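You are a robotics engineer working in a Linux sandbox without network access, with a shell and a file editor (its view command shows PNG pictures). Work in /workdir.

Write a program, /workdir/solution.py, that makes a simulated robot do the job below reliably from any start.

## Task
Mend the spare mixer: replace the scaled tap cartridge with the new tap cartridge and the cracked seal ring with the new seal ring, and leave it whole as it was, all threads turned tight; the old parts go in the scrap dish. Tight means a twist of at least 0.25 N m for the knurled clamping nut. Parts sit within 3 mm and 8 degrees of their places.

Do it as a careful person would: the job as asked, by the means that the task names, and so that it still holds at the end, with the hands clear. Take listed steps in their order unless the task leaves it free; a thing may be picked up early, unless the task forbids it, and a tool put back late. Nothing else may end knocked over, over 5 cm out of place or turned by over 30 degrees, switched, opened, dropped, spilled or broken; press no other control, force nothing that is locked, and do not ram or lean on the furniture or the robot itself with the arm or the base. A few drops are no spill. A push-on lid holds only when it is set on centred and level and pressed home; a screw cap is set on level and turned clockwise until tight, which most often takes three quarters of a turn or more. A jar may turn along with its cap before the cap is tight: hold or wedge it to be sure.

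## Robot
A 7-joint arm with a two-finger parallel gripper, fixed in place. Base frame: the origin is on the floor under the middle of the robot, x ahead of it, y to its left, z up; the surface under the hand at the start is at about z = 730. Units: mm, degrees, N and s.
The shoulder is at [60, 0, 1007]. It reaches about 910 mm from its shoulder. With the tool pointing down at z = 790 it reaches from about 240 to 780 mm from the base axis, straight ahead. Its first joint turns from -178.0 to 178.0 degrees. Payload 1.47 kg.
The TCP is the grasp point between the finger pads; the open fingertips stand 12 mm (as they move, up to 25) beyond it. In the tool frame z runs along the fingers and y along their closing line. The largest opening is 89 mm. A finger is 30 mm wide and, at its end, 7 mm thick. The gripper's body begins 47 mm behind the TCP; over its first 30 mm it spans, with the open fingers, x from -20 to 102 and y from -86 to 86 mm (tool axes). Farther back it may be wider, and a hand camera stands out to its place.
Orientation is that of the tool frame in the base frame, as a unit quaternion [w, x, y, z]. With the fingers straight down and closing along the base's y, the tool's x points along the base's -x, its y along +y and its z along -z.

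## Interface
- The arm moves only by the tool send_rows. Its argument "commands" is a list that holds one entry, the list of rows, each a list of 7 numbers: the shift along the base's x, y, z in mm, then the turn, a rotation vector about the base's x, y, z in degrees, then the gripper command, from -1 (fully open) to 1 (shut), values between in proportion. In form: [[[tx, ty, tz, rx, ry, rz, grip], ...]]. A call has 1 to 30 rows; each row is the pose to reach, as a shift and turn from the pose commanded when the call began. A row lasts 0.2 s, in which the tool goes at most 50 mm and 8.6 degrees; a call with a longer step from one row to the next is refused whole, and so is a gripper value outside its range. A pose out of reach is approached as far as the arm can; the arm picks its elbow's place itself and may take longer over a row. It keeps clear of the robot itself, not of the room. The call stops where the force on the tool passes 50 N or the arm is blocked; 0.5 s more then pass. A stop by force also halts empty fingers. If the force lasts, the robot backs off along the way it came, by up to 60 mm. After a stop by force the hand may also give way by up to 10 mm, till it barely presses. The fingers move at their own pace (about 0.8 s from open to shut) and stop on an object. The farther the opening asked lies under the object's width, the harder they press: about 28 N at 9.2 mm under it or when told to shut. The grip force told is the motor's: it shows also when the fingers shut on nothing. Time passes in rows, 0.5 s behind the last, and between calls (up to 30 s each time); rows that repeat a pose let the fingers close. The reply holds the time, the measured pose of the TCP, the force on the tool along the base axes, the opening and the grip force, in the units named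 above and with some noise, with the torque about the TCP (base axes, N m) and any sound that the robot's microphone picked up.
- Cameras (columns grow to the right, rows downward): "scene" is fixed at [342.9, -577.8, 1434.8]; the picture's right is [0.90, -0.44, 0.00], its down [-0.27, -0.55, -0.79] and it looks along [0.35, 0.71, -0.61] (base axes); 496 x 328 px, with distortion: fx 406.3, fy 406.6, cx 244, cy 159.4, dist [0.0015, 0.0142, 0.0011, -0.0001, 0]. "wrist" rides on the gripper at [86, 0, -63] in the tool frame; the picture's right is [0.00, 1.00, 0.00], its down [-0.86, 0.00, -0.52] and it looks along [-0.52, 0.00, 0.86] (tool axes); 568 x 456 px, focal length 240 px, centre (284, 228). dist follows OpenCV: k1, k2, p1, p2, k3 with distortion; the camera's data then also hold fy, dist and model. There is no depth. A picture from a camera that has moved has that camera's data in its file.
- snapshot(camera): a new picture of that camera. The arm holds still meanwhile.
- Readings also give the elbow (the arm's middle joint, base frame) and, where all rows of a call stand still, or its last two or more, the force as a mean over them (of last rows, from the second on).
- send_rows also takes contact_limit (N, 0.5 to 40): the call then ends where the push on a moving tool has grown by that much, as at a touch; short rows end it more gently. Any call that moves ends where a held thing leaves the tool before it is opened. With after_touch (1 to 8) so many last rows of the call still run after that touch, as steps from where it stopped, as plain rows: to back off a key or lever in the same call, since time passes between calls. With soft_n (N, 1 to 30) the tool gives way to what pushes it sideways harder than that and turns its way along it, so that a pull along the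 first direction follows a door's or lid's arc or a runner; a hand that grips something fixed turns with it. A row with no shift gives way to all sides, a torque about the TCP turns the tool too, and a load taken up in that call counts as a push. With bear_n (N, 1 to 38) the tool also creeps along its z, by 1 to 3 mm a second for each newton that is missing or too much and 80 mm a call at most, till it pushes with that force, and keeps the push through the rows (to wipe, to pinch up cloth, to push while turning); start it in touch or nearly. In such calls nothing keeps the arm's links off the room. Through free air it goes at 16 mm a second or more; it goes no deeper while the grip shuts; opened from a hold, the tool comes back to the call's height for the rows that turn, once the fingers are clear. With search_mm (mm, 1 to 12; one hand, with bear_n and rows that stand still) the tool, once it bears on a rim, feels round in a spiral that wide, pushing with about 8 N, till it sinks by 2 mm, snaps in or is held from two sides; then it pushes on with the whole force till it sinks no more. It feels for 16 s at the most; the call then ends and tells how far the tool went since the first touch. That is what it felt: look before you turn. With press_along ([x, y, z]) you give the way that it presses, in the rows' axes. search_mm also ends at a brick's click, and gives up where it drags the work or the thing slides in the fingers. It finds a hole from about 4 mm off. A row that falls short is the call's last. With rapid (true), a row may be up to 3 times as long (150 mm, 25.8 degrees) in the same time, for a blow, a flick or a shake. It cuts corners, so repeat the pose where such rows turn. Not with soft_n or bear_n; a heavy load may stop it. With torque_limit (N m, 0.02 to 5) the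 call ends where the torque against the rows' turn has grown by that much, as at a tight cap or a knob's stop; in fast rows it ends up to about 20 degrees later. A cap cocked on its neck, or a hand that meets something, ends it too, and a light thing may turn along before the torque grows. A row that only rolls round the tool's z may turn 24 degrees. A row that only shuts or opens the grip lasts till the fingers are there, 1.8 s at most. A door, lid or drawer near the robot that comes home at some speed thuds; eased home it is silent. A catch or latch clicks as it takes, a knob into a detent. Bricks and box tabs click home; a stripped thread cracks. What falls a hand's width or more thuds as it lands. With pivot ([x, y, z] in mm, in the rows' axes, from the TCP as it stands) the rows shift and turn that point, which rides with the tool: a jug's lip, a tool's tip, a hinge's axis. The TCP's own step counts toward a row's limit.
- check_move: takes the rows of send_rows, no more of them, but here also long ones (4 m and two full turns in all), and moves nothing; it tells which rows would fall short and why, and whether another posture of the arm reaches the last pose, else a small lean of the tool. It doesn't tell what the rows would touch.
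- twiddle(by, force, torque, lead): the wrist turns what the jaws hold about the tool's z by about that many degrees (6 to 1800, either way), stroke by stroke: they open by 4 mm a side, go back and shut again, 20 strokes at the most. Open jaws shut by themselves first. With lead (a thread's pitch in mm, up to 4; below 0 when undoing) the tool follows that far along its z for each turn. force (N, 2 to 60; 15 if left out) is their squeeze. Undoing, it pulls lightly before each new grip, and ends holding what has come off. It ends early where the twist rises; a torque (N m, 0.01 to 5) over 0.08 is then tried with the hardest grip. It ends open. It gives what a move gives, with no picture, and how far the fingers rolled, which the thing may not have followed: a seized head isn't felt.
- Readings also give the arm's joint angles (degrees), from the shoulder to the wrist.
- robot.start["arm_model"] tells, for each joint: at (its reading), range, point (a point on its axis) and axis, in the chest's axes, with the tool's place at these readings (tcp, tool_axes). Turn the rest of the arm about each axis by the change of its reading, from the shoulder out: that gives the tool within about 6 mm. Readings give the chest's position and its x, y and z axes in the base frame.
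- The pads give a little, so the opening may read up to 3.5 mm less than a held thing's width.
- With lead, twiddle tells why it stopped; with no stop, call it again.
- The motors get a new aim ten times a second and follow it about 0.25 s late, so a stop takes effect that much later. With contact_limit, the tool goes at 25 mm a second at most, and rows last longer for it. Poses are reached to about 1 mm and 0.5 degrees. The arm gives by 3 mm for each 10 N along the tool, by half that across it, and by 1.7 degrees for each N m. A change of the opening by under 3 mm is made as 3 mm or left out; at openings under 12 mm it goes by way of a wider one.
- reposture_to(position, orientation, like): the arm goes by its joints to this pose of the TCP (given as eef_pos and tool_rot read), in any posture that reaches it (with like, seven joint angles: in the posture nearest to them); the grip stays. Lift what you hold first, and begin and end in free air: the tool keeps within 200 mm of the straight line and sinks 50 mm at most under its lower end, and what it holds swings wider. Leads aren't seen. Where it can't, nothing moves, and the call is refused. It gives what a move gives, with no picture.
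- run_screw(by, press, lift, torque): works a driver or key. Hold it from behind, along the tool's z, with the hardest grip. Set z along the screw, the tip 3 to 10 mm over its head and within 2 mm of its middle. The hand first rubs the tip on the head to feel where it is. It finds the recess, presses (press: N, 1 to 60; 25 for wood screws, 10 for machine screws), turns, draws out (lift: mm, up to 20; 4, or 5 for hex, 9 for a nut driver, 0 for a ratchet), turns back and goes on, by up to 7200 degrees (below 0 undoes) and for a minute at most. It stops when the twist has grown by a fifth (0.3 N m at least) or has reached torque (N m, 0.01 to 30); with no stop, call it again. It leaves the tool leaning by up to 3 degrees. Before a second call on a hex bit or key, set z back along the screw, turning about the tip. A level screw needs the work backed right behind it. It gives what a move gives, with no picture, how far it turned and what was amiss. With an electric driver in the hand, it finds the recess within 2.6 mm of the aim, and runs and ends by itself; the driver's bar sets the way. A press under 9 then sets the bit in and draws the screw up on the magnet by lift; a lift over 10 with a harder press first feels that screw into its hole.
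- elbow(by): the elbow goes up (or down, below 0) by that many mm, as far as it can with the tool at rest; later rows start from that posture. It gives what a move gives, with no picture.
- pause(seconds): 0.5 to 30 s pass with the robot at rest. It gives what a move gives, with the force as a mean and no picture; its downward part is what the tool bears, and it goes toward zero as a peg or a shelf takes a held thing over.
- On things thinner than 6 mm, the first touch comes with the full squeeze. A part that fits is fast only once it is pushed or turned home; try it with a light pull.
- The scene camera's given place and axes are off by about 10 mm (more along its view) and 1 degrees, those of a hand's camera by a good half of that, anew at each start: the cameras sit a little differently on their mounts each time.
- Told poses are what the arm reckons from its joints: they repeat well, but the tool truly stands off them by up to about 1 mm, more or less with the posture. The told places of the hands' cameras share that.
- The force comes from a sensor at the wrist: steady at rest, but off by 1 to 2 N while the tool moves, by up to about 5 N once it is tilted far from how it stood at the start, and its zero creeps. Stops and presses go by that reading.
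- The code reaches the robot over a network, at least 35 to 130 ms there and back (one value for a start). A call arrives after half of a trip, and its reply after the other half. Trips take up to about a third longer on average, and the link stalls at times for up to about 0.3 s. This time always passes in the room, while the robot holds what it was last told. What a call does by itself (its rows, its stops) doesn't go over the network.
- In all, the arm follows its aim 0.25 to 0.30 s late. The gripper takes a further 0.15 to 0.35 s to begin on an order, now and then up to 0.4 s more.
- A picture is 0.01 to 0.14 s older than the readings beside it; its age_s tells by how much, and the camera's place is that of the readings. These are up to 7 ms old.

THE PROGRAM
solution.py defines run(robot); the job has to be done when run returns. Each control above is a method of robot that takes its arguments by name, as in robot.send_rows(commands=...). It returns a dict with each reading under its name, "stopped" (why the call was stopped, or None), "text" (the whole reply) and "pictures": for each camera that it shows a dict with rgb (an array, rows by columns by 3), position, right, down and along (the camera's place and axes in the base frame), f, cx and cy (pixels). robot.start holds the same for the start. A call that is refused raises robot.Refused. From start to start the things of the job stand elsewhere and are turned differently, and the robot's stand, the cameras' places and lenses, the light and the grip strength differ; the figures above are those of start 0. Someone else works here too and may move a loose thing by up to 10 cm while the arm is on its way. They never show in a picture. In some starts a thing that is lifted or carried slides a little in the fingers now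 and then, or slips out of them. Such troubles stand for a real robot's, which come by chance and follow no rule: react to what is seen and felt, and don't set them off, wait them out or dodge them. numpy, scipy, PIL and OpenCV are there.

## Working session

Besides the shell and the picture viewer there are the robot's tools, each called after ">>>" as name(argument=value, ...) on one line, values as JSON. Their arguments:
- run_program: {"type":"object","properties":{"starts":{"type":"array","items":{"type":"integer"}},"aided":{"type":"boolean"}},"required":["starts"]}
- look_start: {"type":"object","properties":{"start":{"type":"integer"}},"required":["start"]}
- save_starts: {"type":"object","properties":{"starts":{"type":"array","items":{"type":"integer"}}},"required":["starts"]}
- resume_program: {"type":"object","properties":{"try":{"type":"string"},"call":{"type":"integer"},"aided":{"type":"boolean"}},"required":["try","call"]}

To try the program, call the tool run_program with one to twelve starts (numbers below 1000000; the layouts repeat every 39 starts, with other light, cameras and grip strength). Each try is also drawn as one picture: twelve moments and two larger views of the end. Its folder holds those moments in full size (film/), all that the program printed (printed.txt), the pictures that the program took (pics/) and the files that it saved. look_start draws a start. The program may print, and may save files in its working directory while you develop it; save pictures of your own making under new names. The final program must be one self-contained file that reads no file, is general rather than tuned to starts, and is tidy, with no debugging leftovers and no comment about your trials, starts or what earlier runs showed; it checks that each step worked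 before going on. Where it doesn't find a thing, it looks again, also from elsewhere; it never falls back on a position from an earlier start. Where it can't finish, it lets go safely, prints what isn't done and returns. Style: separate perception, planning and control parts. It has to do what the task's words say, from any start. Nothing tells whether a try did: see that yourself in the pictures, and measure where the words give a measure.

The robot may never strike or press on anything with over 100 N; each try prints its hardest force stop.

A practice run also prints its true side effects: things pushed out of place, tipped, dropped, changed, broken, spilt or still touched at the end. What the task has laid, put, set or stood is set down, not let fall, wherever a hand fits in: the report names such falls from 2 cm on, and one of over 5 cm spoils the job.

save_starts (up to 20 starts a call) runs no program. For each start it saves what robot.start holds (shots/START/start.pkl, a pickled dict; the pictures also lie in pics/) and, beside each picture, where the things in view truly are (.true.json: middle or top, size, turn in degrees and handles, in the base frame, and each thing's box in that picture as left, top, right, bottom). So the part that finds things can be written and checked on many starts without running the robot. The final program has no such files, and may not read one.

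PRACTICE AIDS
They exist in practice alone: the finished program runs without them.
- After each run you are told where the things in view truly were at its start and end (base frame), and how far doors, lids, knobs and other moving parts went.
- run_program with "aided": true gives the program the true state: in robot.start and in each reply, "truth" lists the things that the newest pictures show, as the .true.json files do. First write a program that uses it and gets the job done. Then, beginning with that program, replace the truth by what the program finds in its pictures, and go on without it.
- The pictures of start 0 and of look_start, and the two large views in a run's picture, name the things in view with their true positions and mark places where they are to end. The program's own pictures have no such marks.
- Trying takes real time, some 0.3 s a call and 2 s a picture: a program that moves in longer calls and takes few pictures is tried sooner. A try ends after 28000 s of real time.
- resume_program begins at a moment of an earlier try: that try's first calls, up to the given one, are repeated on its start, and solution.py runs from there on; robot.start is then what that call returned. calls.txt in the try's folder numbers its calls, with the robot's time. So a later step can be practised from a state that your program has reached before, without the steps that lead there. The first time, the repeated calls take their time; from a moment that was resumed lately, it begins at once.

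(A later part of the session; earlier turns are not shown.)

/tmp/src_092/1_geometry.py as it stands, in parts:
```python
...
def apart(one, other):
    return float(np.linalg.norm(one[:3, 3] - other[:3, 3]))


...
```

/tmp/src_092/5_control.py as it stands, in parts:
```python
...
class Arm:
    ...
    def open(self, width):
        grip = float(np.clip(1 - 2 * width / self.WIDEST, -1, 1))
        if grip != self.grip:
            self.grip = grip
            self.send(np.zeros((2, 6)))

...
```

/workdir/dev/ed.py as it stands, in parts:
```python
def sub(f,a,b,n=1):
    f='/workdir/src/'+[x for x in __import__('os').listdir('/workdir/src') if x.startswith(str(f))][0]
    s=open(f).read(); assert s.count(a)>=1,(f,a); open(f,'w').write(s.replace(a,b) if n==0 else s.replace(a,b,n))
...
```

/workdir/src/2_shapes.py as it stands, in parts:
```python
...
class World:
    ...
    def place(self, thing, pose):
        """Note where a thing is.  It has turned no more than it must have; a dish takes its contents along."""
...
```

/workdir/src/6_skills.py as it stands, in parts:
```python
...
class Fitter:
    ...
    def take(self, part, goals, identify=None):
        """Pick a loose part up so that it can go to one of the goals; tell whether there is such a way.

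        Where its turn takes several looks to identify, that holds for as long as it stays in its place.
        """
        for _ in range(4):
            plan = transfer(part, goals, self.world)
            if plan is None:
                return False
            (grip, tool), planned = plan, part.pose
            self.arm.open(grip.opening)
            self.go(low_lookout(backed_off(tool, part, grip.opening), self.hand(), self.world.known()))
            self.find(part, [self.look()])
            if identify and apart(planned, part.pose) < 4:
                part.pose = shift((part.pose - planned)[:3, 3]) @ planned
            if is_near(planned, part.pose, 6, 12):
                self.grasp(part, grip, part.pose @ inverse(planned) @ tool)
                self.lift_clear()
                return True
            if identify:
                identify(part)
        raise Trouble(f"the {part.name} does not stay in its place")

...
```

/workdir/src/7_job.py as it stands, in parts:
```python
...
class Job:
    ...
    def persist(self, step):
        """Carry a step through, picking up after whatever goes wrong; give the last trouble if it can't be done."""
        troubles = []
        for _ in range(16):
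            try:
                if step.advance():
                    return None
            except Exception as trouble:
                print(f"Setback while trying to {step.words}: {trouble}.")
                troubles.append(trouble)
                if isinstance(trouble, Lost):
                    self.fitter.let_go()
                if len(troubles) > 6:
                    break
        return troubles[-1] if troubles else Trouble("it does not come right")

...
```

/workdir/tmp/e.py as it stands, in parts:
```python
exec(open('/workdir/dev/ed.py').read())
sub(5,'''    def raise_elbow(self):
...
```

>>> run_program(starts=[3,7,9,12,16,19,22,25,28,31,34,37], aided=true)

```text
start 3: the program ran to its end; ended at 1052 s after 399 calls; force stops 0; side effects: none; picture: runs/095_start3/film.png
truly, at the start (base frame, mm): new tap cartridge middle [673.0, -97.0, 764.0], turned 35.0 degrees; new seal ring middle [739.0, 206.0, 734.0], turned 57.0 degrees; dome cover middle [615.0, 8.0, 854.0], turned -90.0 degrees; tap handle middle [615.0, -31.0, 889.0], turned -90.0 degrees; scrap dish top [521.0, -218.0, 734.0], turned -65.0 degrees
truly, at the end (base frame, mm): dome cover middle [615.0, 8.0, 854.0], turned -97.0 degrees; tap handle middle [615.0, -31.0, 889.0], turned -90.0 degrees; scaled tap cartridge middle [528.0, -232.0, 768.0], turned 145.0 degrees; cracked seal ring middle [527.0, -231.0, 738.0], turned 141.0 degrees; scrap dish top [521.0, -218.0, 734.0], turned -65.0 degrees; tap leaflet middle [860.0, -64.0, 863.0], turned -86.0 degrees; scrap dish middle [521.0, -218.0, 744.0], turned -65.0 degrees
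Setback while trying to take the dome cover off: the part slipped out of the fingers.
Setback while trying to take the scaled cartridge and the cracked ring out: the part slipped out of the fingers.
Setback while trying to take the scaled cartridge and the cracked ring out: the part slipped out of the fingers.
Setback while trying to fit the new ring: the part slipped out of the fingers.
Setback while trying to fit the new ring: the part slipped out of the fingers.
The mixer is mended.

start 7: the program ran to its end; ended at 1631 s after 595 calls; force stops 0; side effects: none; picture: runs/095_start7/film.png
truly, at the start (base frame, mm): new tap cartridge middle [516.0, 390.0, 764.0], turned -7.0 degrees; new seal ring middle [539.0, 132.0, 734.0], turned 90.0 degrees; dome cover middle [665.0, 107.0, 854.0], turned -90.0 degrees; tap handle middle [665.0, 68.0, 889.0], turned -90.0 degrees; scrap dish top [660.0, -136.0, 734.0], turned -62.0 degrees
truly, at the end (base frame, mm): dome cover middle [665.0, 108.0, 854.0], turned -116.0 degrees; tap handle middle [665.0, 69.0, 889.0], turned -89.0 degrees; scaled tap cartridge middle [667.0, -147.0, 768.0], turned 148.0 degrees; cracked seal ring middle [667.0, -147.0, 738.0], turned 149.0 degrees; scrap dish top [660.0, -136.0, 734.0], turned -62.0 degrees; tap leaflet middle [822.0, 196.0, 863.0], turned -90.0 degrees; scrap dish middle [660.0, -136.0, 744.0], turned -62.0 degrees
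Setback while trying to take the dome cover off: the part slipped out of the fingers.
Setback while trying to undo the clamping nut: the part slipped out of the fingers.
Setback while trying to put the old parts in the scrap dish: the part slipped out of the fingers.
Setback while trying to fit the new ring: the new ring does not go on the mixer.
Setback while trying to screw the clamping nut tight: the part slipped out of the fingers.
Setback while trying to press the dome cover on: the part slipped out of the fingers.
Setback while trying to press the dome cover on: the part slipped out of the fingers.
Setback while trying to press the dome cover on: the part slipped out of the fingers.
The mixer is mended.

start 9: the program ran to its end; ended at 932 s after 374 calls; force stops 0; side effects: none; picture: runs/095_start9/film.png
truly, at the start (base frame, mm): new tap cartridge middle [772.0, 412.0, 764.0], turned -4.0 degrees; new seal ring middle [647.0, 351.0, 734.0], turned 38.0 degrees; dome cover middle [665.0, 158.0, 854.0], turned -90.0 degrees; tap handle middle [665.0, 119.0, 889.0], turned -90.0 degrees; scrap dish top [642.0, -55.0, 734.0], turned -109.0 degrees
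truly, at the end (base frame, mm): dome cover middle [665.0, 158.0, 854.0], turned -90.0 degrees; tap handle middle [665.0, 119.0, 889.0], turned -90.0 degrees; scaled tap cartridge middle [632.0, -82.0, 768.0], turned 161.0 degrees; cracked seal ring middle [631.0, -83.0, 738.0], turned 165.0 degrees; scrap dish top [642.0, -55.0, 734.0], turned -109.0 degrees; tap leaflet middle [895.0, 30.0, 863.0], turned -94.0 degrees; scrap dish middle [642.0, -55.0, 744.0], turned -109.0 degrees
Setback while trying to take the scaled cartridge and the cracked ring out: the part slipped out of the fingers.
Setback while trying to take the scaled cartridge and the cracked ring out: the part slipped out of the fingers.
Setback while trying to fit the new cartridge: the part slipped out of the fingers.
Setback while trying to fit the new cartridge: the part slipped out of the fingers.
The mixer is mended.

start 12: the program ran to its end; ended at 841 s after 317 calls; force stops 0; side effects: none; picture: runs/095_start12/film.png
truly, at the start (base frame, mm): new tap cartridge middle [503.0, 97.0, 764.0], turned -45.0 degrees; new seal ring middle [605.0, 166.0, 734.0], turned -57.0 degrees; dome cover middle [615.0, 57.0, 854.0], turned -90.0 degrees; tap handle middle [615.0, 18.0, 889.0], turned -90.0 degrees; scrap dish top [633.0, -156.0, 734.0], turned -68.0 degrees
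truly, at the end (base frame, mm): dome cover middle [615.0, 57.0, 854.0], turned -149.0 degrees; tap handle middle [615.0, 18.0, 889.0], turned -90.0 degrees; scaled tap cartridge middle [638.0, -167.0, 768.0], turned 170.0 degrees; cracked seal ring middle [639.0, -168.0, 738.0], turned 172.0 degrees; scrap dish top [633.0, -156.0, 734.0], turned -68.0 degrees; tap leaflet middle [861.0, 61.0, 863.0], turned -88.0 degrees; scrap dish middle [633.0, -156.0, 744.0], turned -68.0 degrees
Setback while trying to take the dome cover off: the part slipped out of the fingers.
Setback while trying to undo the clamping nut: the part slipped out of the fingers.
The mixer is mended.

start 16: the program ran to its end; ended at 711 s after 280 calls; force stops 0; side effects: none; picture: runs/095_start16/film.png
truly, at the start (base frame, mm): new tap cartridge middle [710.0, 22.0, 764.0], turned 47.0 degrees; new seal ring middle [499.0, 294.0, 734.0], turned 169.0 degrees; dome cover middle [665.0, 158.0, 854.0], turned -90.0 degrees; tap handle middle [665.0, 119.0, 889.0], turned -90.0 degrees; scrap dish top [550.0, -128.0, 734.0], turned -54.0 degrees
truly, at the end (base frame, mm): dome cover middle [665.0, 158.0, 854.0], turned -137.0 degrees; tap handle middle [665.0, 119.0, 889.0], turned -89.0 degrees; scaled tap cartridge middle [541.0, -116.0, 768.0], turned -83.0 degrees; cracked seal ring middle [541.0, -116.0, 738.0], turned -82.0 degrees; scrap dish top [550.0, -128.0, 734.0], turned -54.0 degrees; tap leaflet middle [905.0, 207.0, 863.0], turned -97.0 degrees; scrap dish middle [550.0, -128.0, 744.0], turned -54.0 degrees
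Setback while trying to take the dome cover off: the part slipped out of the fingers.
The mixer is mended.

start 19: the program ran to its end; ended at 1209 s after 466 calls; force stops 0; side effects: none; picture: runs/095_start19/film.png
truly, at the start (base frame, mm): new tap cartridge middle [673.0, 102.0, 764.0], turned 74.0 degrees; new seal ring middle [552.0, 19.0, 734.0], turned 45.0 degrees; dome cover middle [715.0, 8.0, 854.0], turned -90.0 degrees; tap handle middle [715.0, -31.0, 889.0], turned -90.0 degrees; scrap dish top [733.0, -305.0, 734.0], turned -108.0 degrees
truly, at the end (base frame, mm): dome cover middle [715.0, 8.0, 854.0], turned 86.0 degrees; tap handle middle [715.0, -31.0, 889.0], turned -90.0 degrees; scaled tap cartridge middle [732.0, -273.0, 750.0], turned 103.0 degrees; cracked seal ring middle [730.0, -318.0, 738.0], turned 109.0 degrees; scrap dish top [735.0, -305.0, 734.0], turned -108.0 degrees; tap leaflet middle [908.0, 45.0, 863.0], turned -75.0 degrees; scrap dish middle [735.0, -305.0, 744.0], turned -108.0 degrees
Setback while trying to take the dome cover off: the part slipped out of the fingers.
Setback while trying to take the dome cover off: the part slipped out of the fingers.
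Setback while trying to take the dome cover off: the part slipped out of the fingers.
Setback while trying to take the scaled cartridge and the cracked ring out: the part slipped out of the fingers.
Setback while trying to put the old parts in the scrap dish: the scaled cartridge does not stay in its place.
Setback while trying to put the old parts in the scrap dish: the scaled cartridge does not stay in its place.
Setback while trying to put the old parts in the scrap dish: the scaled cartridge does not stay in its place.
Setback while trying to put the old parts in the scrap dish: the scaled cartridge does not stay in its place.
Setback while trying to put the old parts in the scrap dish: the part slipped out of the fingers.
Setback while trying to put the old parts in the scrap dish: the part slipped out of the fingers.
The mixer is mended.

start 22: the program ran to its end; ended at 770 s after 303 calls; force stops 0; side effects: none; picture: runs/095_start22/film.png
truly, at the start (base frame, mm): new tap cartridge middle [565.0, -42.0, 764.0], turned 8.0 degrees; new seal ring middle [684.0, -108.0, 734.0], turned 150.0 degrees; dome cover middle [715.0, 58.0, 854.0], turned -90.0 degrees; tap handle middle [715.0, 19.0, 889.0], turned -90.0 degrees; scrap dish top [696.0, -257.0, 734.0], turned -91.0 degrees
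truly, at the end (base frame, mm): dome cover middle [715.0, 58.0, 854.0], turned -89.0 degrees; tap handle middle [715.0, 19.0, 889.0], turned -90.0 degrees; scaled tap cartridge middle [695.0, -272.0, 768.0], turned 150.0 degrees; cracked seal ring middle [696.0, -273.0, 738.0], turned 150.0 degrees; scrap dish top [696.0, -257.0, 734.0], turned -91.0 degrees; tap leaflet middle [961.0, 40.0, 863.0], turned -84.0 degrees; scrap dish middle [696.0, -257.0, 744.0], turned -91.0 degrees
Setback while trying to undo the clamping nut: the part slipped out of the fingers.
Setback while trying to take the scaled cartridge and the cracked ring out: the part slipped out of the fingers.
The mixer is mended.

start 25: the program ran to its end; ended at 719 s after 276 calls; force stops 0; side effects: none; picture: runs/095_start25/film.png
truly, at the start (base frame, mm): new tap cartridge middle [716.0, 85.0, 764.0], turned -133.0 degrees; new seal ring middle [608.0, 111.0, 734.0], turned -93.0 degrees; dome cover middle [615.0, -43.0, 854.0], turned -90.0 degrees; tap handle middle [615.0, -82.0, 889.0], turned -90.0 degrees; scrap dish top [489.0, -302.0, 734.0], turned -100.0 degrees; scrap dish middle [489.0, -302.0, 744.0], turned -100.0 degrees
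truly, at the end (base frame, mm): dome cover middle [615.0, -43.0, 854.0], turned -92.0 degrees; tap handle middle [614.0, -81.0, 889.0], turned -91.0 degrees; scaled tap cartridge middle [488.0, -301.0, 768.0], turned -130.0 degrees; cracked seal ring middle [487.0, -301.0, 738.0], turned -130.0 degrees; scrap dish top [489.0, -302.0, 734.0], turned -100.0 degrees; tap leaflet middle [875.0, -67.0, 863.0], turned -88.0 degrees; scrap dish middle [489.0, -302.0, 744.0], turned -100.0 degrees
The mixer is mended.

start 28: the program ran to its end; ended at 893 s after 343 calls; force stops 0; side effects: none; picture: runs/095_start28/film.png
truly, at the start (base frame, mm): new tap cartridge middle [694.0, 270.0, 764.0], turned 38.0 degrees; new seal ring middle [636.0, 6.0, 734.0], turned 111.0 degrees; dome cover middle [715.0, 58.0, 854.0], turned -90.0 degrees; tap handle middle [715.0, 19.0, 889.0], turned -90.0 degrees; scrap dish top [700.0, -193.0, 734.0], turned -127.0 degrees
truly, at the end (base frame, mm): dome cover middle [715.0, 58.0, 854.0], turned -151.0 degrees; tap handle middle [714.0, 19.0, 889.0], turned -91.0 degrees; scaled tap cartridge middle [692.0, -204.0, 768.0], turned 113.0 degrees; cracked seal ring middle [692.0, -203.0, 738.0], turned 117.0 degrees; scrap dish top [700.0, -193.0, 734.0], turned -127.0 degrees; tap leaflet middle [943.0, 14.0, 863.0], turned -82.0 degrees; scrap dish middle [700.0, -193.0, 744.0], turned -127.0 degrees
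Setback while trying to undo the clamping nut: the part slipped out of the fingers.
Setback while trying to press the dome cover on: the part slipped out of the fingers.
The mixer is mended.

start 31: the program ran to its end; ended at 911 s after 357 calls; force stops 0; side effects: none; picture: runs/095_start31/film.png
truly, at the start (base frame, mm): new tap cartridge middle [596.0, 93.0, 764.0], turned 15.0 degrees; new seal ring middle [652.0, 314.0, 734.0], turned -121.0 degrees; dome cover middle [665.0, 108.0, 854.0], turned -90.0 degrees; tap handle middle [665.0, 69.0, 889.0], turned -90.0 degrees; scrap dish top [630.0, -161.0, 734.0], turned -86.0 degrees
truly, at the end (base frame, mm): dome cover middle [665.0, 108.0, 854.0], turned 174.0 degrees; tap handle middle [665.0, 69.0, 889.0], turned -89.0 degrees; scaled tap cartridge middle [631.0, -173.0, 768.0], turned -118.0 degrees; cracked seal ring middle [631.0, -171.0, 738.0], turned -127.0 degrees; scrap dish top [630.0, -161.0, 734.0], turned -86.0 degrees; tap leaflet middle [848.0, 114.0, 863.0], turned -97.0 degrees; scrap dish middle [630.0, -161.0, 744.0], turned -86.0 degrees
Setback while trying to take the dome cover off: the part slipped out of the fingers.
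Setback while trying to put the old parts in the scrap dish: the part slipped out of the fingers.
Setback while trying to fit the new cartridge: the part slipped out of the fingers.
Setback while trying to fit the new ring: the part slipped out of the fingers.
Setback while trying to fit the new ring: the part slipped out of the fingers.
Setback while trying to fit the new ring: the part slipped out of the fingers.
The mixer is mended.

start 34: the program ran to its end; ended at 936 s after 369 calls; force stops 0; side effects: none; picture: runs/095_start34/film.png
truly, at the start (base frame, mm): new tap cartridge middle [743.0, 68.0, 764.0], turned 166.0 degrees; new seal ring middle [628.0, 282.0, 734.0], turned 148.0 degrees; dome cover middle [665.0, 108.0, 854.0], turned -90.0 degrees; tap handle middle [665.0, 69.0, 889.0], turned -90.0 degrees; scrap dish top [627.0, -106.0, 734.0], turned -114.0 degrees
truly, at the end (base frame, mm): dome cover middle [665.0, 108.0, 854.0], turned -89.0 degrees; tap handle middle [665.0, 69.0, 889.0], turned -90.0 degrees; scaled tap cartridge middle [620.0, -118.0, 768.0], turned 157.0 degrees; cracked seal ring middle [621.0, -119.0, 738.0], turned 159.0 degrees; scrap dish top [626.0, -106.0, 734.0], turned -114.0 degrees; tap leaflet middle [909.0, 165.0, 863.0], turned -88.0 degrees; scrap dish middle [626.0, -106.0, 744.0], turned -114.0 degrees
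Setback while trying to undo the clamping nut: the part slipped out of the fingers.
Setback while trying to take the scaled cartridge and the cracked ring out: the part slipped out of the fingers.
Setback while trying to screw the clamping nut tight: the fingers did not get hold of the clamping nut.
The mixer is mended.

start 37: the program ran to its end; ended at 797 s after 308 calls; force stops 0; side effects: none; picture: runs/095_start37/film.png
truly, at the start (base frame, mm): new tap cartridge middle [426.0, 39.0, 764.0], turned 84.0 degrees; new seal ring middle [755.0, 250.0, 734.0], turned 49.0 degrees; dome cover middle [665.0, 58.0, 854.0], turned -90.0 degrees; tap handle middle [665.0, 19.0, 889.0], turned -90.0 degrees; scrap dish top [547.0, -201.0, 734.0], turned -129.0 degrees; scrap dish middle [547.0, -201.0, 744.0], turned -129.0 degrees
truly, at the end (base frame, mm): dome cover middle [665.0, 58.0, 854.0], turned -89.0 degrees; tap handle middle [665.0, 19.0, 889.0], turned -90.0 degrees; scaled tap cartridge middle [545.0, -202.0, 768.0], turned -99.0 degrees; cracked seal ring middle [545.0, -203.0, 738.0], turned -100.0 degrees; scrap dish top [547.0, -201.0, 734.0], turned -129.0 degrees; tap leaflet middle [886.0, -58.0, 863.0], turned -95.0 degrees; scrap dish middle [547.0, -201.0, 744.0], turned -129.0 degrees
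Setback while trying to undo the clamping nut: the part slipped out of the fingers.
Setback while trying to fit the new cartridge: the part slipped out of the fingers.
The mixer is mended.
```

```bash
cd /workdir; grep -n -m1 -B28 -A6 "does not stay" runs/095_start19/trace.txt | cut -d- -f2- | sed -E 's/ +/ /g' | cut -c1-190; echo ------; grep -m1 -B32 "does not go on" runs/095_start7/trace.txt | sed -E 's/ +/ /g' | cut -c1-190; echo -----;  grep -m1 -B12 "did not get hold" runs/095_start34/trace.txt | sed -E 's/ +/ /g' | cut -c1-190
```

```text
 154 locate scaled cartridge [154] 0.41/0.22 [440.3 81.5 764. ] yaw -23 tilt 0 | err [ 1.3 -1.5 -0. ] truth yaw -102 tilt 0 3.9s
 160 confirmed True 0.36/0.17/0.36 [440.1 81.5 764. ] yaw -7 tilt 0 | err [ 1.1 -1.5 -0. ] truth yaw -102 tilt 0
 160 found_on_cartridge cracked ring scaled cartridge
 164 locate scaled cartridge [162, 164] 0.40/0.40 [440.2 81.7 764. ] yaw -13 tilt 0 | err [ 1.2 -1.3 -0. ] truth yaw -102 tilt 0 2.7s
 164 ring on cracked ring [162, 164] 0.34 dir -10 exp None z 27 [442.7 81.5 760.5] yaw -10 tilt 33 | err [ 0.7 -0.5 0.5] truth yaw -105 tilt 33
 164 take_off scaled cartridge
 164 scrap_old_parts
 164 lead_down cracked ring scaled cartridge
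 164 grasp cracked ring
 168 held w 47.6 [450.6 80.7 773.3] lean 33 j7 15/11
 171 hop_down
 172 * send_rows {'contact_limit': 2.5} [440.5 82.2 787.1] F [ 0.2 0.2 -0.2] w 47.6 j -0 12 23 stopped in row 4: touch
 175 * send_rows {'contact_limit': 2.5} [442.6 81.7 787.9] F [0.3 0.2 0.4] w 47.6 j -0 12 23 stopped in row 4: touch
 178 * send_rows {'contact_limit': 2.5} [438.3 82.3 753.5] F [0.3 0.1 0.3] w 47.6 j 0 11 25 stopped in row 27: touch
 180 scrap_old_parts
 180 found_on_cartridge cracked ring scaled cartridge
 184 locate scaled cartridge [182, 184] 0.48 [440.1 82. 764. ] yaw -13 tilt 0 | err [ 1.1 -1. -0. ] truth yaw -102 tilt 0 0.9s
 184 ring on cracked ring [182, 184] 0.37 dir 0 exp 158 z -1 [438.4 82.3 733. ] yaw 150 tilt 0 | err [ 0.4 0.3 -1. ] truth yaw -103 tilt 0
 184 shift_aside scaled cartridge
 184 take scaled cartridge
 184 transfer w 34.7 lean 0 roll -20 0.5s
 187 locate scaled cartridge [187] 0.40 [439.9 82.4 764. ] yaw -33 tilt 0 | err [ 0.9 -0.6 -0. ] truth yaw -102 tilt 0 0.5s
 187 transfer w 34.7 lean 0 roll 0 0.5s
 189 locate scaled cartridge [189] 0.47 [439.5 83.1 764. ] yaw -94 tilt 0 | err [ 0.5 0.1 -0. ] truth yaw -102 tilt 0 0.4s
 189 transfer w 34.7 lean 0 roll -29 0.5s
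 191 locate scaled cartridge [191] 0.43 [439.5 81.9 764. ] yaw -25 tilt 0 | err [ 0.5 -1.1 -0. ] truth yaw -102 tilt 0 0.4s
 191 transfer w 34.7 lean 0 roll -8 0.5s
 193 locate scaled cartridge [193] 0.46 [440.2 82. 764. ] yaw -7 tilt 0 | err [ 1.2 -1. -0. ] truth yaw -102 tilt 0 0.4s
105: 193 TROUBLE Trouble the scaled cartridge does not stay in its place at [440. 82.7 834.5] w 54.5
 193 scrap_old_parts
 193 shift_aside scaled cartridge
 193 take scaled cartridge
 193 transfer w 34.7 lean 0 roll -25 0.5s
 195 locate scaled cartridge [195] 0.42 [439.9 81.8 764. ] yaw -26 tilt 0 | err [ 0.9 -1.2 -0. ] truth yaw -102 tilt 0 0.5s
 195 transfer w 34.7 lean 0 roll -7 0.5s
------
 161 found_on_cartridge cracked ring scaled cartridge
 165 locate scaled cartridge [163, 165] 0.45 [ 667.4 -145.8 768. ] yaw 148 tilt 0 | err [ 0.4 1.2 -0. ] truth yaw 148 tilt 0 0.9s
 165 ring on cracked ring [163, 165] 0.42 dir 0 exp 23 z 0 [ 667.8 -146. 738. ] yaw -30 tilt 0 | err [ 0.8 1. -0. ] truth yaw 149 tilt 0
 165 insert new cartridge
 165 find_rib new cartridge
 168 locate new cartridge [168] 0.37/0.37 [515.7 390.4 764. ] yaw -9 tilt 0 | err [-0.3 0.4 -0. ] truth yaw -7 tilt 0 1.1s
 168 locate new cartridge [168] 0.37/0.37 [515.7 390.4 764. ] yaw -9 tilt 0 | err [-0.3 0.4 -0. ] truth yaw -7 tilt 0 1.0s
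 168 rib 0.00 at -11 1
 171 locate new cartridge [171] 0.50 [515.5 390.7 764. ] yaw -7 tilt 0 | err [-0.5 0.7 -0. ] truth yaw -7 tilt 0 0.4s
 171 locate new cartridge [168, 171] 0.45 [515.6 390.4 764. ] yaw -8 tilt 0 | err [-0.4 0.4 -0. ] truth yaw -7 tilt 0 0.8s
 171 rib 0.79 at -8 2
 171 rib [515.6 390.4 764. ] yaw -8 tilt 0 | err [-0.4 0.4 -0. ] truth yaw -7 tilt 0
 171 take new cartridge
 171 transfer w 34.7 lean 0 roll 3 0.1s
 174 locate new cartridge [174] 0.37/0.37 [515.9 390.7 764. ] yaw -8 tilt 0 | err [-0.1 0.7 -0. ] truth yaw -7 tilt 0 0.8s
 174 grasp new cartridge
 176 held w 34.9 [515.3 391.6 783.6] lean 0 j7 11/3
 177 set_on
 179 hold kept 0.31 [663.4 107.9 898. ] yaw -90 tilt 0 | err [ 0.4 -0.1 0. ] truth yaw -90 tilt 0
 179 lower_onto
 181 lowered True [ 0.6 -0.2 -0.1]
 183 fit_ring
 183 take new ring
 183 transfer w 5.6 lean 18 roll 39 0.3s
 186 locate new ring [186] 0.53 [538.5 132.1 734. ] yaw 0 tilt 0 | err [-0.5 0.1 -0. ] truth yaw 90 tilt 0 0.1s
 186 grasp new ring
 189 held w 5.1 [524.8 116.5 758.6] lean 18 j7 39/39
 190 set_on
 190 put
 192 hold kept 0.32 [489.3 183.4 814.1] yaw -150 tilt 0 | err [-0.7 0.4 -0.9] truth yaw 164 tilt 3
 195 * send_rows {'contact_limit': 3} [501. 166.2 758.8] F [0.1 0. 0.5] w 5.1 j 15 8 -3 stopped in row 12: touch
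 198 locate new ring [198] 0.46 [490.2 184. 734. ] yaw -150 tilt 0 | err [ 0.2 1. -0. ] truth yaw 163 tilt 0 0.1s
 198 TROUBLE Trouble the new ring does not go on the mixer at [508.3 170.7 783.9] w 22.1
-----
 259 * send_rows {'contact_limit': 4.0} [664.4 108.2 851.7] F [-0.2 0. 0.2] w 47.5 j 3 9 -67 stopped in row 23: touch
 259 lowered True [ 0.3 -0.2 0.6]
 261 fit_ring
 261 found_on_cartridge new ring new cartridge
 265 ring seated True [('new', array([665., 108., 836.]), 0)]
 265 grasp new cartridge
 269 held w 8.8 [664.7 108.4 898.3] lean 0 j7 10/10
 271 fit_nut
 271 take clamping nut
 271 transfer w 47 lean 0 roll 3 0.1s
 274 locate clamping nut [274] 0.53 [386.6 160. 741.5] yaw 12 tilt 0 | err [-0.4 -0. -0.5] truth yaw 36 tilt 0 0.1s
 274 grasp clamping nut
 279 TROUBLE Trouble the fingers did not get hold of the clamping nut at [386.5 159.5 787.1] w 63.5
```

```bash
cd /workdir; python - <<'E'
exec(open('dev/ed.py').read())
sub(6,'''        Where its turn takes several looks to identify, that holds for as long as it stays in its place.
        """
        for _ in range(4):''','''        Where its turn takes several looks to identify, or seems different at each look, the turn that
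        was planned with holds for as long as the part stays in its place.
        """
        for looks in range(4):''')
sub(6,'''            if identify and apart(planned, part.pose) < 4:''','''            if (identify or looks > 1) and apart(planned, part.pose) < 4:''')
sub(7,'for _ in range(16):','for _ in range(22):')
sub(7,'if len(troubles) > 6:','if len(troubles) > 9:')
E
grep -n "def apart" -A4 src/1_geometry.py; dev/build.sh stress 0.12 32
```

```text
69:def apart(one, other):
70-    return float(np.linalg.norm(one[:3, 3] - other[:3, 3]))
71-
72-
73-def is_near(one, other, distance, angle):
```

>>> run_program(starts=[19,0,2,4,5,6,10,14,15,20,30,36], aided=true)

```text
start 19: the program ran to its end; ended at 1081 s after 426 calls; force stops 0; side effects: none; picture: runs/096_start19/film.png
truly, at the start (base frame, mm): new tap cartridge middle [673.0, 102.0, 764.0], turned 74.0 degrees; new seal ring middle [552.0, 19.0, 734.0], turned 45.0 degrees; dome cover middle [715.0, 8.0, 854.0], turned -90.0 degrees; tap handle middle [715.0, -31.0, 889.0], turned -90.0 degrees; scrap dish top [733.0, -305.0, 734.0], turned -108.0 degrees
truly, at the end (base frame, mm): dome cover middle [715.0, 8.0, 854.0], turned -82.0 degrees; tap handle middle [715.0, -31.0, 889.0], turned -90.0 degrees; scaled tap cartridge middle [724.0, -253.0, 768.0], turned -141.0 degrees; cracked seal ring middle [732.0, -316.0, 738.0], turned 104.0 degrees; scrap dish top [734.0, -305.0, 734.0], turned -108.0 degrees; tap leaflet middle [908.0, 45.0, 863.0], turned -75.0 degrees; scrap dish middle [734.0, -305.0, 744.0], turned -108.0 degrees
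Setback while trying to undo the clamping nut: the part slipped out of the fingers.
Setback while trying to fit the new ring: the part slipped out of the fingers.
Setback while trying to press the handle on: the part slipped out of the fingers.
Setback while trying to press the handle on: the part slipped out of the fingers.
The mixer is mended.

start 0: the program ran to its end; ended at 910 s after 361 calls; force stops 0; side effects: none; picture: runs/096_start0/film.png
truly, at the start (base frame, mm): new tap cartridge middle [674.0, 258.0, 764.0], turned 98.0 degrees; new seal ring middle [471.0, 36.0, 734.0], turned 53.0 degrees; dome cover middle [665.0, 58.0, 854.0], turned -90.0 degrees; tap handle middle [665.0, 19.0, 889.0], turned -90.0 degrees; scrap dish top [706.0, -168.0, 734.0], turned -92.0 degrees
truly, at the end (base frame, mm): dome cover middle [665.0, 58.0, 854.0], turned -91.0 degrees; tap handle middle [665.0, 19.0, 889.0], turned -90.0 degrees; scaled tap cartridge middle [731.0, -122.0, 768.0], turned -147.0 degrees; cracked seal ring middle [707.0, -179.0, 738.0], turned 152.0 degrees; scrap dish top [706.0, -168.0, 734.0], turned -92.0 degrees; tap leaflet middle [921.0, 2.0, 863.0], turned -87.0 degrees; scrap dish middle [706.0, -168.0, 744.0], turned -92.0 degrees
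Setback while trying to undo the clamping nut: the part slipped out of the fingers.
Setback while trying to take the scaled cartridge and the cracked ring out: the part slipped out of the fingers.
Setback while trying to put the old parts in the scrap dish: the part slipped out of the fingers.
The mixer is mended.

start 2: the program ran to its end; ended at 887 s after 352 calls; force stops 0; side effects: none; picture: runs/096_start2/film.png
truly, at the start (base frame, mm): new tap cartridge middle [726.0, 219.0, 764.0], turned -176.0 degrees; new seal ring middle [470.0, 222.0, 734.0], turned -30.0 degrees; dome cover middle [615.0, 58.0, 854.0], turned -90.0 degrees; tap handle middle [615.0, 19.0, 889.0], turned -90.0 degrees; scrap dish top [630.0, -181.0, 734.0], turned -123.0 degrees
truly, at the end (base frame, mm): dome cover middle [615.0, 58.0, 854.0], turned -88.0 degrees; tap handle middle [615.0, 19.0, 889.0], turned -90.0 degrees; scaled tap cartridge middle [622.0, -191.0, 768.0], turned 177.0 degrees; cracked seal ring middle [622.0, -191.0, 738.0], turned 176.0 degrees; scrap dish top [630.0, -181.0, 734.0], turned -123.0 degrees; tap leaflet middle [874.0, 28.0, 863.0], turned -90.0 degrees; scrap dish middle [630.0, -181.0, 744.0], turned -123.0 degrees
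Setback while trying to take the dome cover off: the part slipped out of the fingers.
Setback while trying to take the dome cover off: the part slipped out of the fingers.
Setback while trying to take the dome cover off: the part slipped out of the fingers.
Setback while trying to undo the clamping nut: the part slipped out of the fingers.
Setback while trying to undo the clamping nut: the part slipped out of the fingers.
The mixer is mended.

start 4: the program ran to its end; ended at 946 s after 369 calls; force stops 0; side effects: none; picture: runs/096_start4/film.png
truly, at the start (base frame, mm): new tap cartridge middle [520.0, 18.0, 764.0], turned 2.0 degrees; new seal ring middle [674.0, 190.0, 734.0], turned 96.0 degrees; dome cover middle [715.0, 58.0, 854.0], turned -90.0 degrees; tap handle middle [715.0, 19.0, 889.0], turned -90.0 degrees; scrap dish top [673.0, -128.0, 734.0], turned -66.0 degrees; scrap dish middle [673.0, -128.0, 744.0], turned -66.0 degrees
truly, at the end (base frame, mm): dome cover middle [715.0, 58.0, 854.0], turned -90.0 degrees; tap handle middle [714.0, 19.0, 889.0], turned -91.0 degrees; scaled tap cartridge middle [661.0, -100.0, 768.0], turned -60.0 degrees; cracked seal ring middle [653.0, -146.0, 738.0], turned -99.0 degrees; scrap dish top [673.0, -128.0, 734.0], turned -66.0 degrees; scrap dish middle [673.0, -128.0, 744.0], turned -66.0 degrees; tap leaflet middle [936.0, 102.0, 863.0], turned -95.0 degrees
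Setback while trying to take the handle off: the part slipped out of the fingers.
Setback while trying to put the old parts in the scrap dish: the part slipped out of the fingers.
Setback while trying to fit the new cartridge: the part slipped out of the fingers.
The mixer is mended.

start 5: the program ran to its end; ended at 696 s after 277 calls; force stops 0; side effects: none; picture: runs/096_start5/film.png
truly, at the start (base frame, mm): new tap cartridge middle [742.0, 158.0, 764.0], turned -40.0 degrees; new seal ring middle [479.0, 154.0, 734.0], turned -160.0 degrees; dome cover middle [715.0, 58.0, 854.0], turned -90.0 degrees; tap handle middle [715.0, 19.0, 889.0], turned -90.0 degrees; scrap dish top [702.0, -299.0, 734.0], turned -83.0 degrees
truly, at the end (base frame, mm): dome cover middle [715.0, 58.0, 854.0], turned -88.0 degrees; tap handle middle [715.0, 19.0, 889.0], turned -90.0 degrees; scaled tap cartridge middle [704.0, -299.0, 768.0], turned 128.0 degrees; cracked seal ring middle [703.0, -300.0, 738.0], turned 129.0 degrees; scrap dish top [703.0, -300.0, 734.0], turned -83.0 degrees; tap leaflet middle [974.0, 9.0, 863.0], turned -89.0 degrees; scrap dish middle [703.0, -300.0, 744.0], turned -83.0 degrees
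The mixer is mended.

start 6: the program ran to its end; ended at 2719 s after 1001 calls; force stops 0; side effects: none; picture: runs/096_start6/film.png
truly, at the start (base frame, mm): new tap cartridge middle [357.0, -355.0, 764.0], turned 110.0 degrees; new seal ring middle [433.0, -589.0, 734.0], turned 129.0 degrees; dome cover middle [440.0, -500.0, 854.0], turned -135.0 degrees; tap handle middle [413.0, -528.0, 889.0], turned -135.0 degrees; scrap dish top [251.0, -622.0, 734.0], turned -107.0 degrees
truly, at the end (base frame, mm): new tap cartridge middle [439.0, -500.0, 856.0], turned -134.0 degrees; new seal ring middle [440.0, -500.0, 836.0], turned 3.0 degrees; knurled clamping nut middle [349.0, -433.0, 742.0], turned 119.0 degrees; dome cover middle [324.0, -478.0, 750.0], turned -141.0 degrees; tap handle middle [549.0, -370.0, 743.0], turned -30.0 degrees; scaled tap cartridge middle [239.0, -633.0, 768.0], turned 73.0 degrees; cracked seal ring middle [239.0, -633.0, 738.0], turned 72.0 degrees; scrap dish top [251.0, -622.0, 734.0], turned -107.0 degrees; scrap dish middle [251.0, -622.0, 744.0], turned -107.0 degrees; tap leaflet middle [536.0, -709.0, 863.0], turned -135.0 degrees
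Setback while trying to take the dome cover off: the part slipped out of the fingers.
Setback while trying to fit the new ring: the part slipped out of the fingers.
Setback while trying to screw the clamping nut tight: the part slipped out of the fingers.
Setback while trying to screw the clamping nut tight: the clamping nut is nowhere to be seen.
Setback while trying to screw the clamping nut tight: the clamping nut is nowhere to be seen.
Setback while trying to screw the clamping nut tight: the clamping nut is nowhere to be seen.
Setback while trying to screw the clamping nut tight: the clamping nut is nowhere to be seen.
Setback while trying to screw the clamping nut tight: the clamping nut is nowhere to be seen.
Setback while trying to screw the clamping nut tight: the clamping nut is nowhere to be seen.
Not done: CAP

start 10: the program ran to its end; ended at 948 s after 365 calls; force stops 0; side effects: old cartridge was dropped, not set down; picture: runs/096_start10/film.png
truly, at the start (base frame, mm): new tap cartridge middle [807.0, 90.0, 764.0], turned -32.0 degrees; new seal ring middle [754.0, 205.0, 734.0], turned 171.0 degrees; dome cover middle [715.0, 108.0, 854.0], turned -90.0 degrees; tap handle middle [715.0, 69.0, 889.0], turned -90.0 degrees; scrap dish top [679.0, -132.0, 734.0], turned -88.0 degrees
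truly, at the end (base frame, mm): dome cover middle [715.0, 108.0, 854.0], turned -94.0 degrees; tap handle middle [715.0, 69.0, 889.0], turned -90.0 degrees; scaled tap cartridge middle [678.0, -143.0, 768.0], turned 157.0 degrees; cracked seal ring middle [678.0, -145.0, 738.0], turned 157.0 degrees; scrap dish top [678.0, -132.0, 734.0], turned -88.0 degrees; tap leaflet middle [971.0, 60.0, 863.0], turned -88.0 degrees; scrap dish middle [678.0, -132.0, 744.0], turned -88.0 degrees
Setback while trying to take the scaled cartridge and the cracked ring out: the part slipped out of the fingers.
Setback while trying to fit the new ring: the part slipped out of the fingers.
Setback while trying to screw the clamping nut tight: the part slipped out of the fingers.
The mixer is mended.

start 14: the program ran to its end; ended at 888 s after 335 calls; force stops 0; side effects: none; picture: runs/096_start14/film.png
truly, at the start (base frame, mm): new tap cartridge middle [579.0, 96.0, 764.0], turned -59.0 degrees; new seal ring middle [741.0, 40.0, 734.0], turned -86.0 degrees; dome cover middle [665.0, 58.0, 854.0], turned -90.0 degrees; tap handle middle [665.0, 19.0, 889.0], turned -90.0 degrees; scrap dish top [673.0, -163.0, 734.0], turned -111.0 degrees
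truly, at the end (base frame, mm): dome cover middle [665.0, 58.0, 854.0], turned -88.0 degrees; tap handle middle [665.0, 19.0, 889.0], turned -90.0 degrees; scaled tap cartridge middle [662.0, -189.0, 768.0], turned 160.0 degrees; cracked seal ring middle [662.0, -190.0, 738.0], turned 159.0 degrees; scrap dish top [673.0, -163.0, 734.0], turned -111.0 degrees; tap leaflet middle [924.0, 28.0, 863.0], turned -90.0 degrees; scrap dish middle [673.0, -163.0, 744.0], turned -111.0 degrees
Setback while trying to press the handle on: the part slipped out of the fingers.
Setback while trying to press the handle on: the fingers did not get hold of the handle.
The mixer is mended.

start 15: the program ran to its end; ended at 821 s after 318 calls; force stops 0; side effects: none; picture: runs/096_start15/film.png
truly, at the start (base frame, mm): new tap cartridge middle [615.0, 132.0, 764.0], turned -10.0 degrees; new seal ring middle [788.0, 157.0, 734.0], turned -140.0 degrees; dome cover middle [715.0, 58.0, 854.0], turned -90.0 degrees; tap handle middle [715.0, 19.0, 889.0], turned -90.0 degrees; scrap dish top [616.0, -185.0, 734.0], turned -52.0 degrees
truly, at the end (base frame, mm): dome cover middle [715.0, 58.0, 854.0], turned -89.0 degrees; tap handle middle [715.0, 19.0, 889.0], turned -90.0 degrees; scaled tap cartridge middle [625.0, -195.0, 768.0], turned 158.0 degrees; cracked seal ring middle [625.0, -196.0, 738.0], turned 158.0 degrees; scrap dish top [616.0, -185.0, 734.0], turned -52.0 degrees; tap leaflet middle [974.0, 28.0, 863.0], turned -90.0 degrees; scrap dish middle [616.0, -185.0, 744.0], turned -52.0 degrees
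Setback while trying to fit the new cartridge: the part slipped out of the fingers.
Setback while trying to fit the new ring: the part slipped out of the fingers.
The mixer is mended.

start 20: the program ran to its end; ended at 756 s after 307 calls; force stops 0; side effects: none; picture: runs/096_start20/film.png
truly, at the start (base frame, mm): new tap cartridge middle [586.0, -10.0, 764.0], turned 7.0 degrees; new seal ring middle [679.0, 194.0, 734.0], turned -10.0 degrees; dome cover middle [615.0, 108.0, 854.0], turned -90.0 degrees; tap handle middle [615.0, 69.0, 889.0], turned -90.0 degrees; scrap dish top [513.0, -185.0, 734.0], turned -65.0 degrees
truly, at the end (base frame, mm): dome cover middle [615.0, 108.0, 854.0], turned 179.0 degrees; tap handle middle [615.0, 69.0, 889.0], turned -90.0 degrees; scaled tap cartridge middle [506.0, -171.0, 768.0], turned -95.0 degrees; cracked seal ring middle [506.0, -171.0, 738.0], turned -90.0 degrees; scrap dish top [513.0, -186.0, 734.0], turned -65.0 degrees; tap leaflet middle [870.0, 84.0, 863.0], turned -90.0 degrees; scrap dish middle [513.0, -186.0, 744.0], turned -65.0 degrees
Setback while trying to take the dome cover off: the part slipped out of the fingers.
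Setback while trying to fit the new cartridge: the part slipped out of the fingers.
The mixer is mended.

start 30: the program ran to its end; ended at 812 s after 333 calls; force stops 0; side effects: none; picture: runs/096_start30/film.png
truly, at the start (base frame, mm): new tap cartridge middle [427.0, 128.0, 764.0], turned 115.0 degrees; new seal ring middle [706.0, -88.0, 734.0], turned -137.0 degrees; dome cover middle [615.0, -92.0, 854.0], turned -90.0 degrees; tap handle middle [615.0, -131.0, 889.0], turned -90.0 degrees; scrap dish top [618.0, -270.0, 734.0], turned -113.0 degrees
truly, at the end (base frame, mm): dome cover middle [615.0, -92.0, 854.0], turned -155.0 degrees; tap handle middle [615.0, -131.0, 889.0], turned -90.0 degrees; scaled tap cartridge middle [603.0, -307.0, 768.0], turned 159.0 degrees; cracked seal ring middle [602.0, -309.0, 738.0], turned 160.0 degrees; scrap dish top [618.0, -270.0, 734.0], turned -113.0 degrees; tap leaflet middle [869.0, -116.0, 863.0], turned -91.0 degrees; scrap dish middle [618.0, -270.0, 744.0], turned -113.0 degrees
Setback while trying to take the dome cover off: the part slipped out of the fingers.
Setback while trying to undo the clamping nut: the part slipped out of the fingers.
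Setback while trying to undo the clamping nut: the part slipped out of the fingers.
Setback while trying to take the scaled cartridge and the cracked ring out: the part slipped out of the fingers.
Setback while trying to fit the new ring: the part slipped out of the fingers.
The mixer is mended.

start 36: the program ran to its end; ended at 830 s after 322 calls; force stops 0; side effects: none; picture: runs/096_start36/film.png
truly, at the start (base frame, mm): new tap cartridge middle [442.0, 132.0, 764.0], turned 80.0 degrees; new seal ring middle [463.0, -17.0, 734.0], turned -46.0 degrees; dome cover middle [615.0, 7.0, 854.0], turned -90.0 degrees; tap handle middle [615.0, -32.0, 889.0], turned -90.0 degrees; scrap dish top [705.0, -292.0, 734.0], turned -93.0 degrees
truly, at the end (base frame, mm): dome cover middle [615.0, 7.0, 854.0], turned 156.0 degrees; tap handle middle [614.0, -31.0, 889.0], turned -91.0 degrees; scaled tap cartridge middle [707.0, -290.0, 768.0], turned 148.0 degrees; cracked seal ring middle [707.0, -290.0, 738.0], turned 149.0 degrees; scrap dish top [705.0, -292.0, 734.0], turned -93.0 degrees; tap leaflet middle [784.0, 28.0, 863.0], turned -97.0 degrees; scrap dish middle [705.0, -292.0, 744.0], turned -93.0 degrees
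Setback while trying to take the dome cover off: the part slipped out of the fingers.
Setback while trying to put the old parts in the scrap dish: the part slipped out of the fingers.
Setback while trying to fit the new ring: the part slipped out of the fingers.
Setback while trying to press the dome cover on: the part slipped out of the fingers.
The mixer is mended.
```

```bash
cd /workdir; ls; wc -l src/*; cat dev/build.sh; ls runs | tail -30
```

```text
__pycache__
dev
pics
runs
shots
solution.py
src
start0
tmp
    20 src/0_head.py
   244 src/1_geometry.py
   358 src/2_shapes.py
   539 src/3_perception.py
   486 src/4_planning.py
   129 src/5_control.py
   487 src/6_skills.py
   354 src/7_job.py
  2617 total
#!/bin/sh
# build.sh [final | stress P SEED]
cd /workdir
cat src/[0-8]_*.py > solution.py
[ "$1" = final ] || cat dev/debug.py >> solution.py
[ "$1" = stress ] && echo "STRESS, SEED = $2, $3" >> solution.py
python3 -m py_compile solution.py
092_start200
092_start201
092_start202
092_start203
093_start198
094_start198
095_start12
095_start16
095_start19
095_start22
095_start25
095_start28
095_start3
095_start31
095_start34
095_start37
095_start7
095_start9
096_start0
096_start10
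096_start14
096_start15
096_start19
096_start2
096_start20
096_start30
096_start36
096_start4
096_start5
096_start6
```

```bash
cd /workdir; wc runs/096_start6/trace.txt runs/096_start10/trace.txt; cut -c1-200 runs/096_start6/printed.txt | head -60
```

```text
  390  6120 33468 runs/096_start6/trace.txt
  255  3216 16791 runs/096_start10/trace.txt
  645  9336 50259 total
Setback while trying to take the dome cover off: the part slipped out of the fingers.
Setback while trying to fit the new ring: the part slipped out of the fingers.
Setback while trying to screw the clamping nut tight: the part slipped out of the fingers.
Setback while trying to screw the clamping nut tight: the clamping nut is nowhere to be seen.
Setback while trying to screw the clamping nut tight: the clamping nut is nowhere to be seen.
Setback while trying to screw the clamping nut tight: the clamping nut is nowhere to be seen.
Setback while trying to screw the clamping nut tight: the clamping nut is nowhere to be seen.
Setback while trying to screw the clamping nut tight: the clamping nut is nowhere to be seen.
Setback while trying to screw the clamping nut tight: the clamping nut is nowhere to be seen.
Not done: CAP
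```

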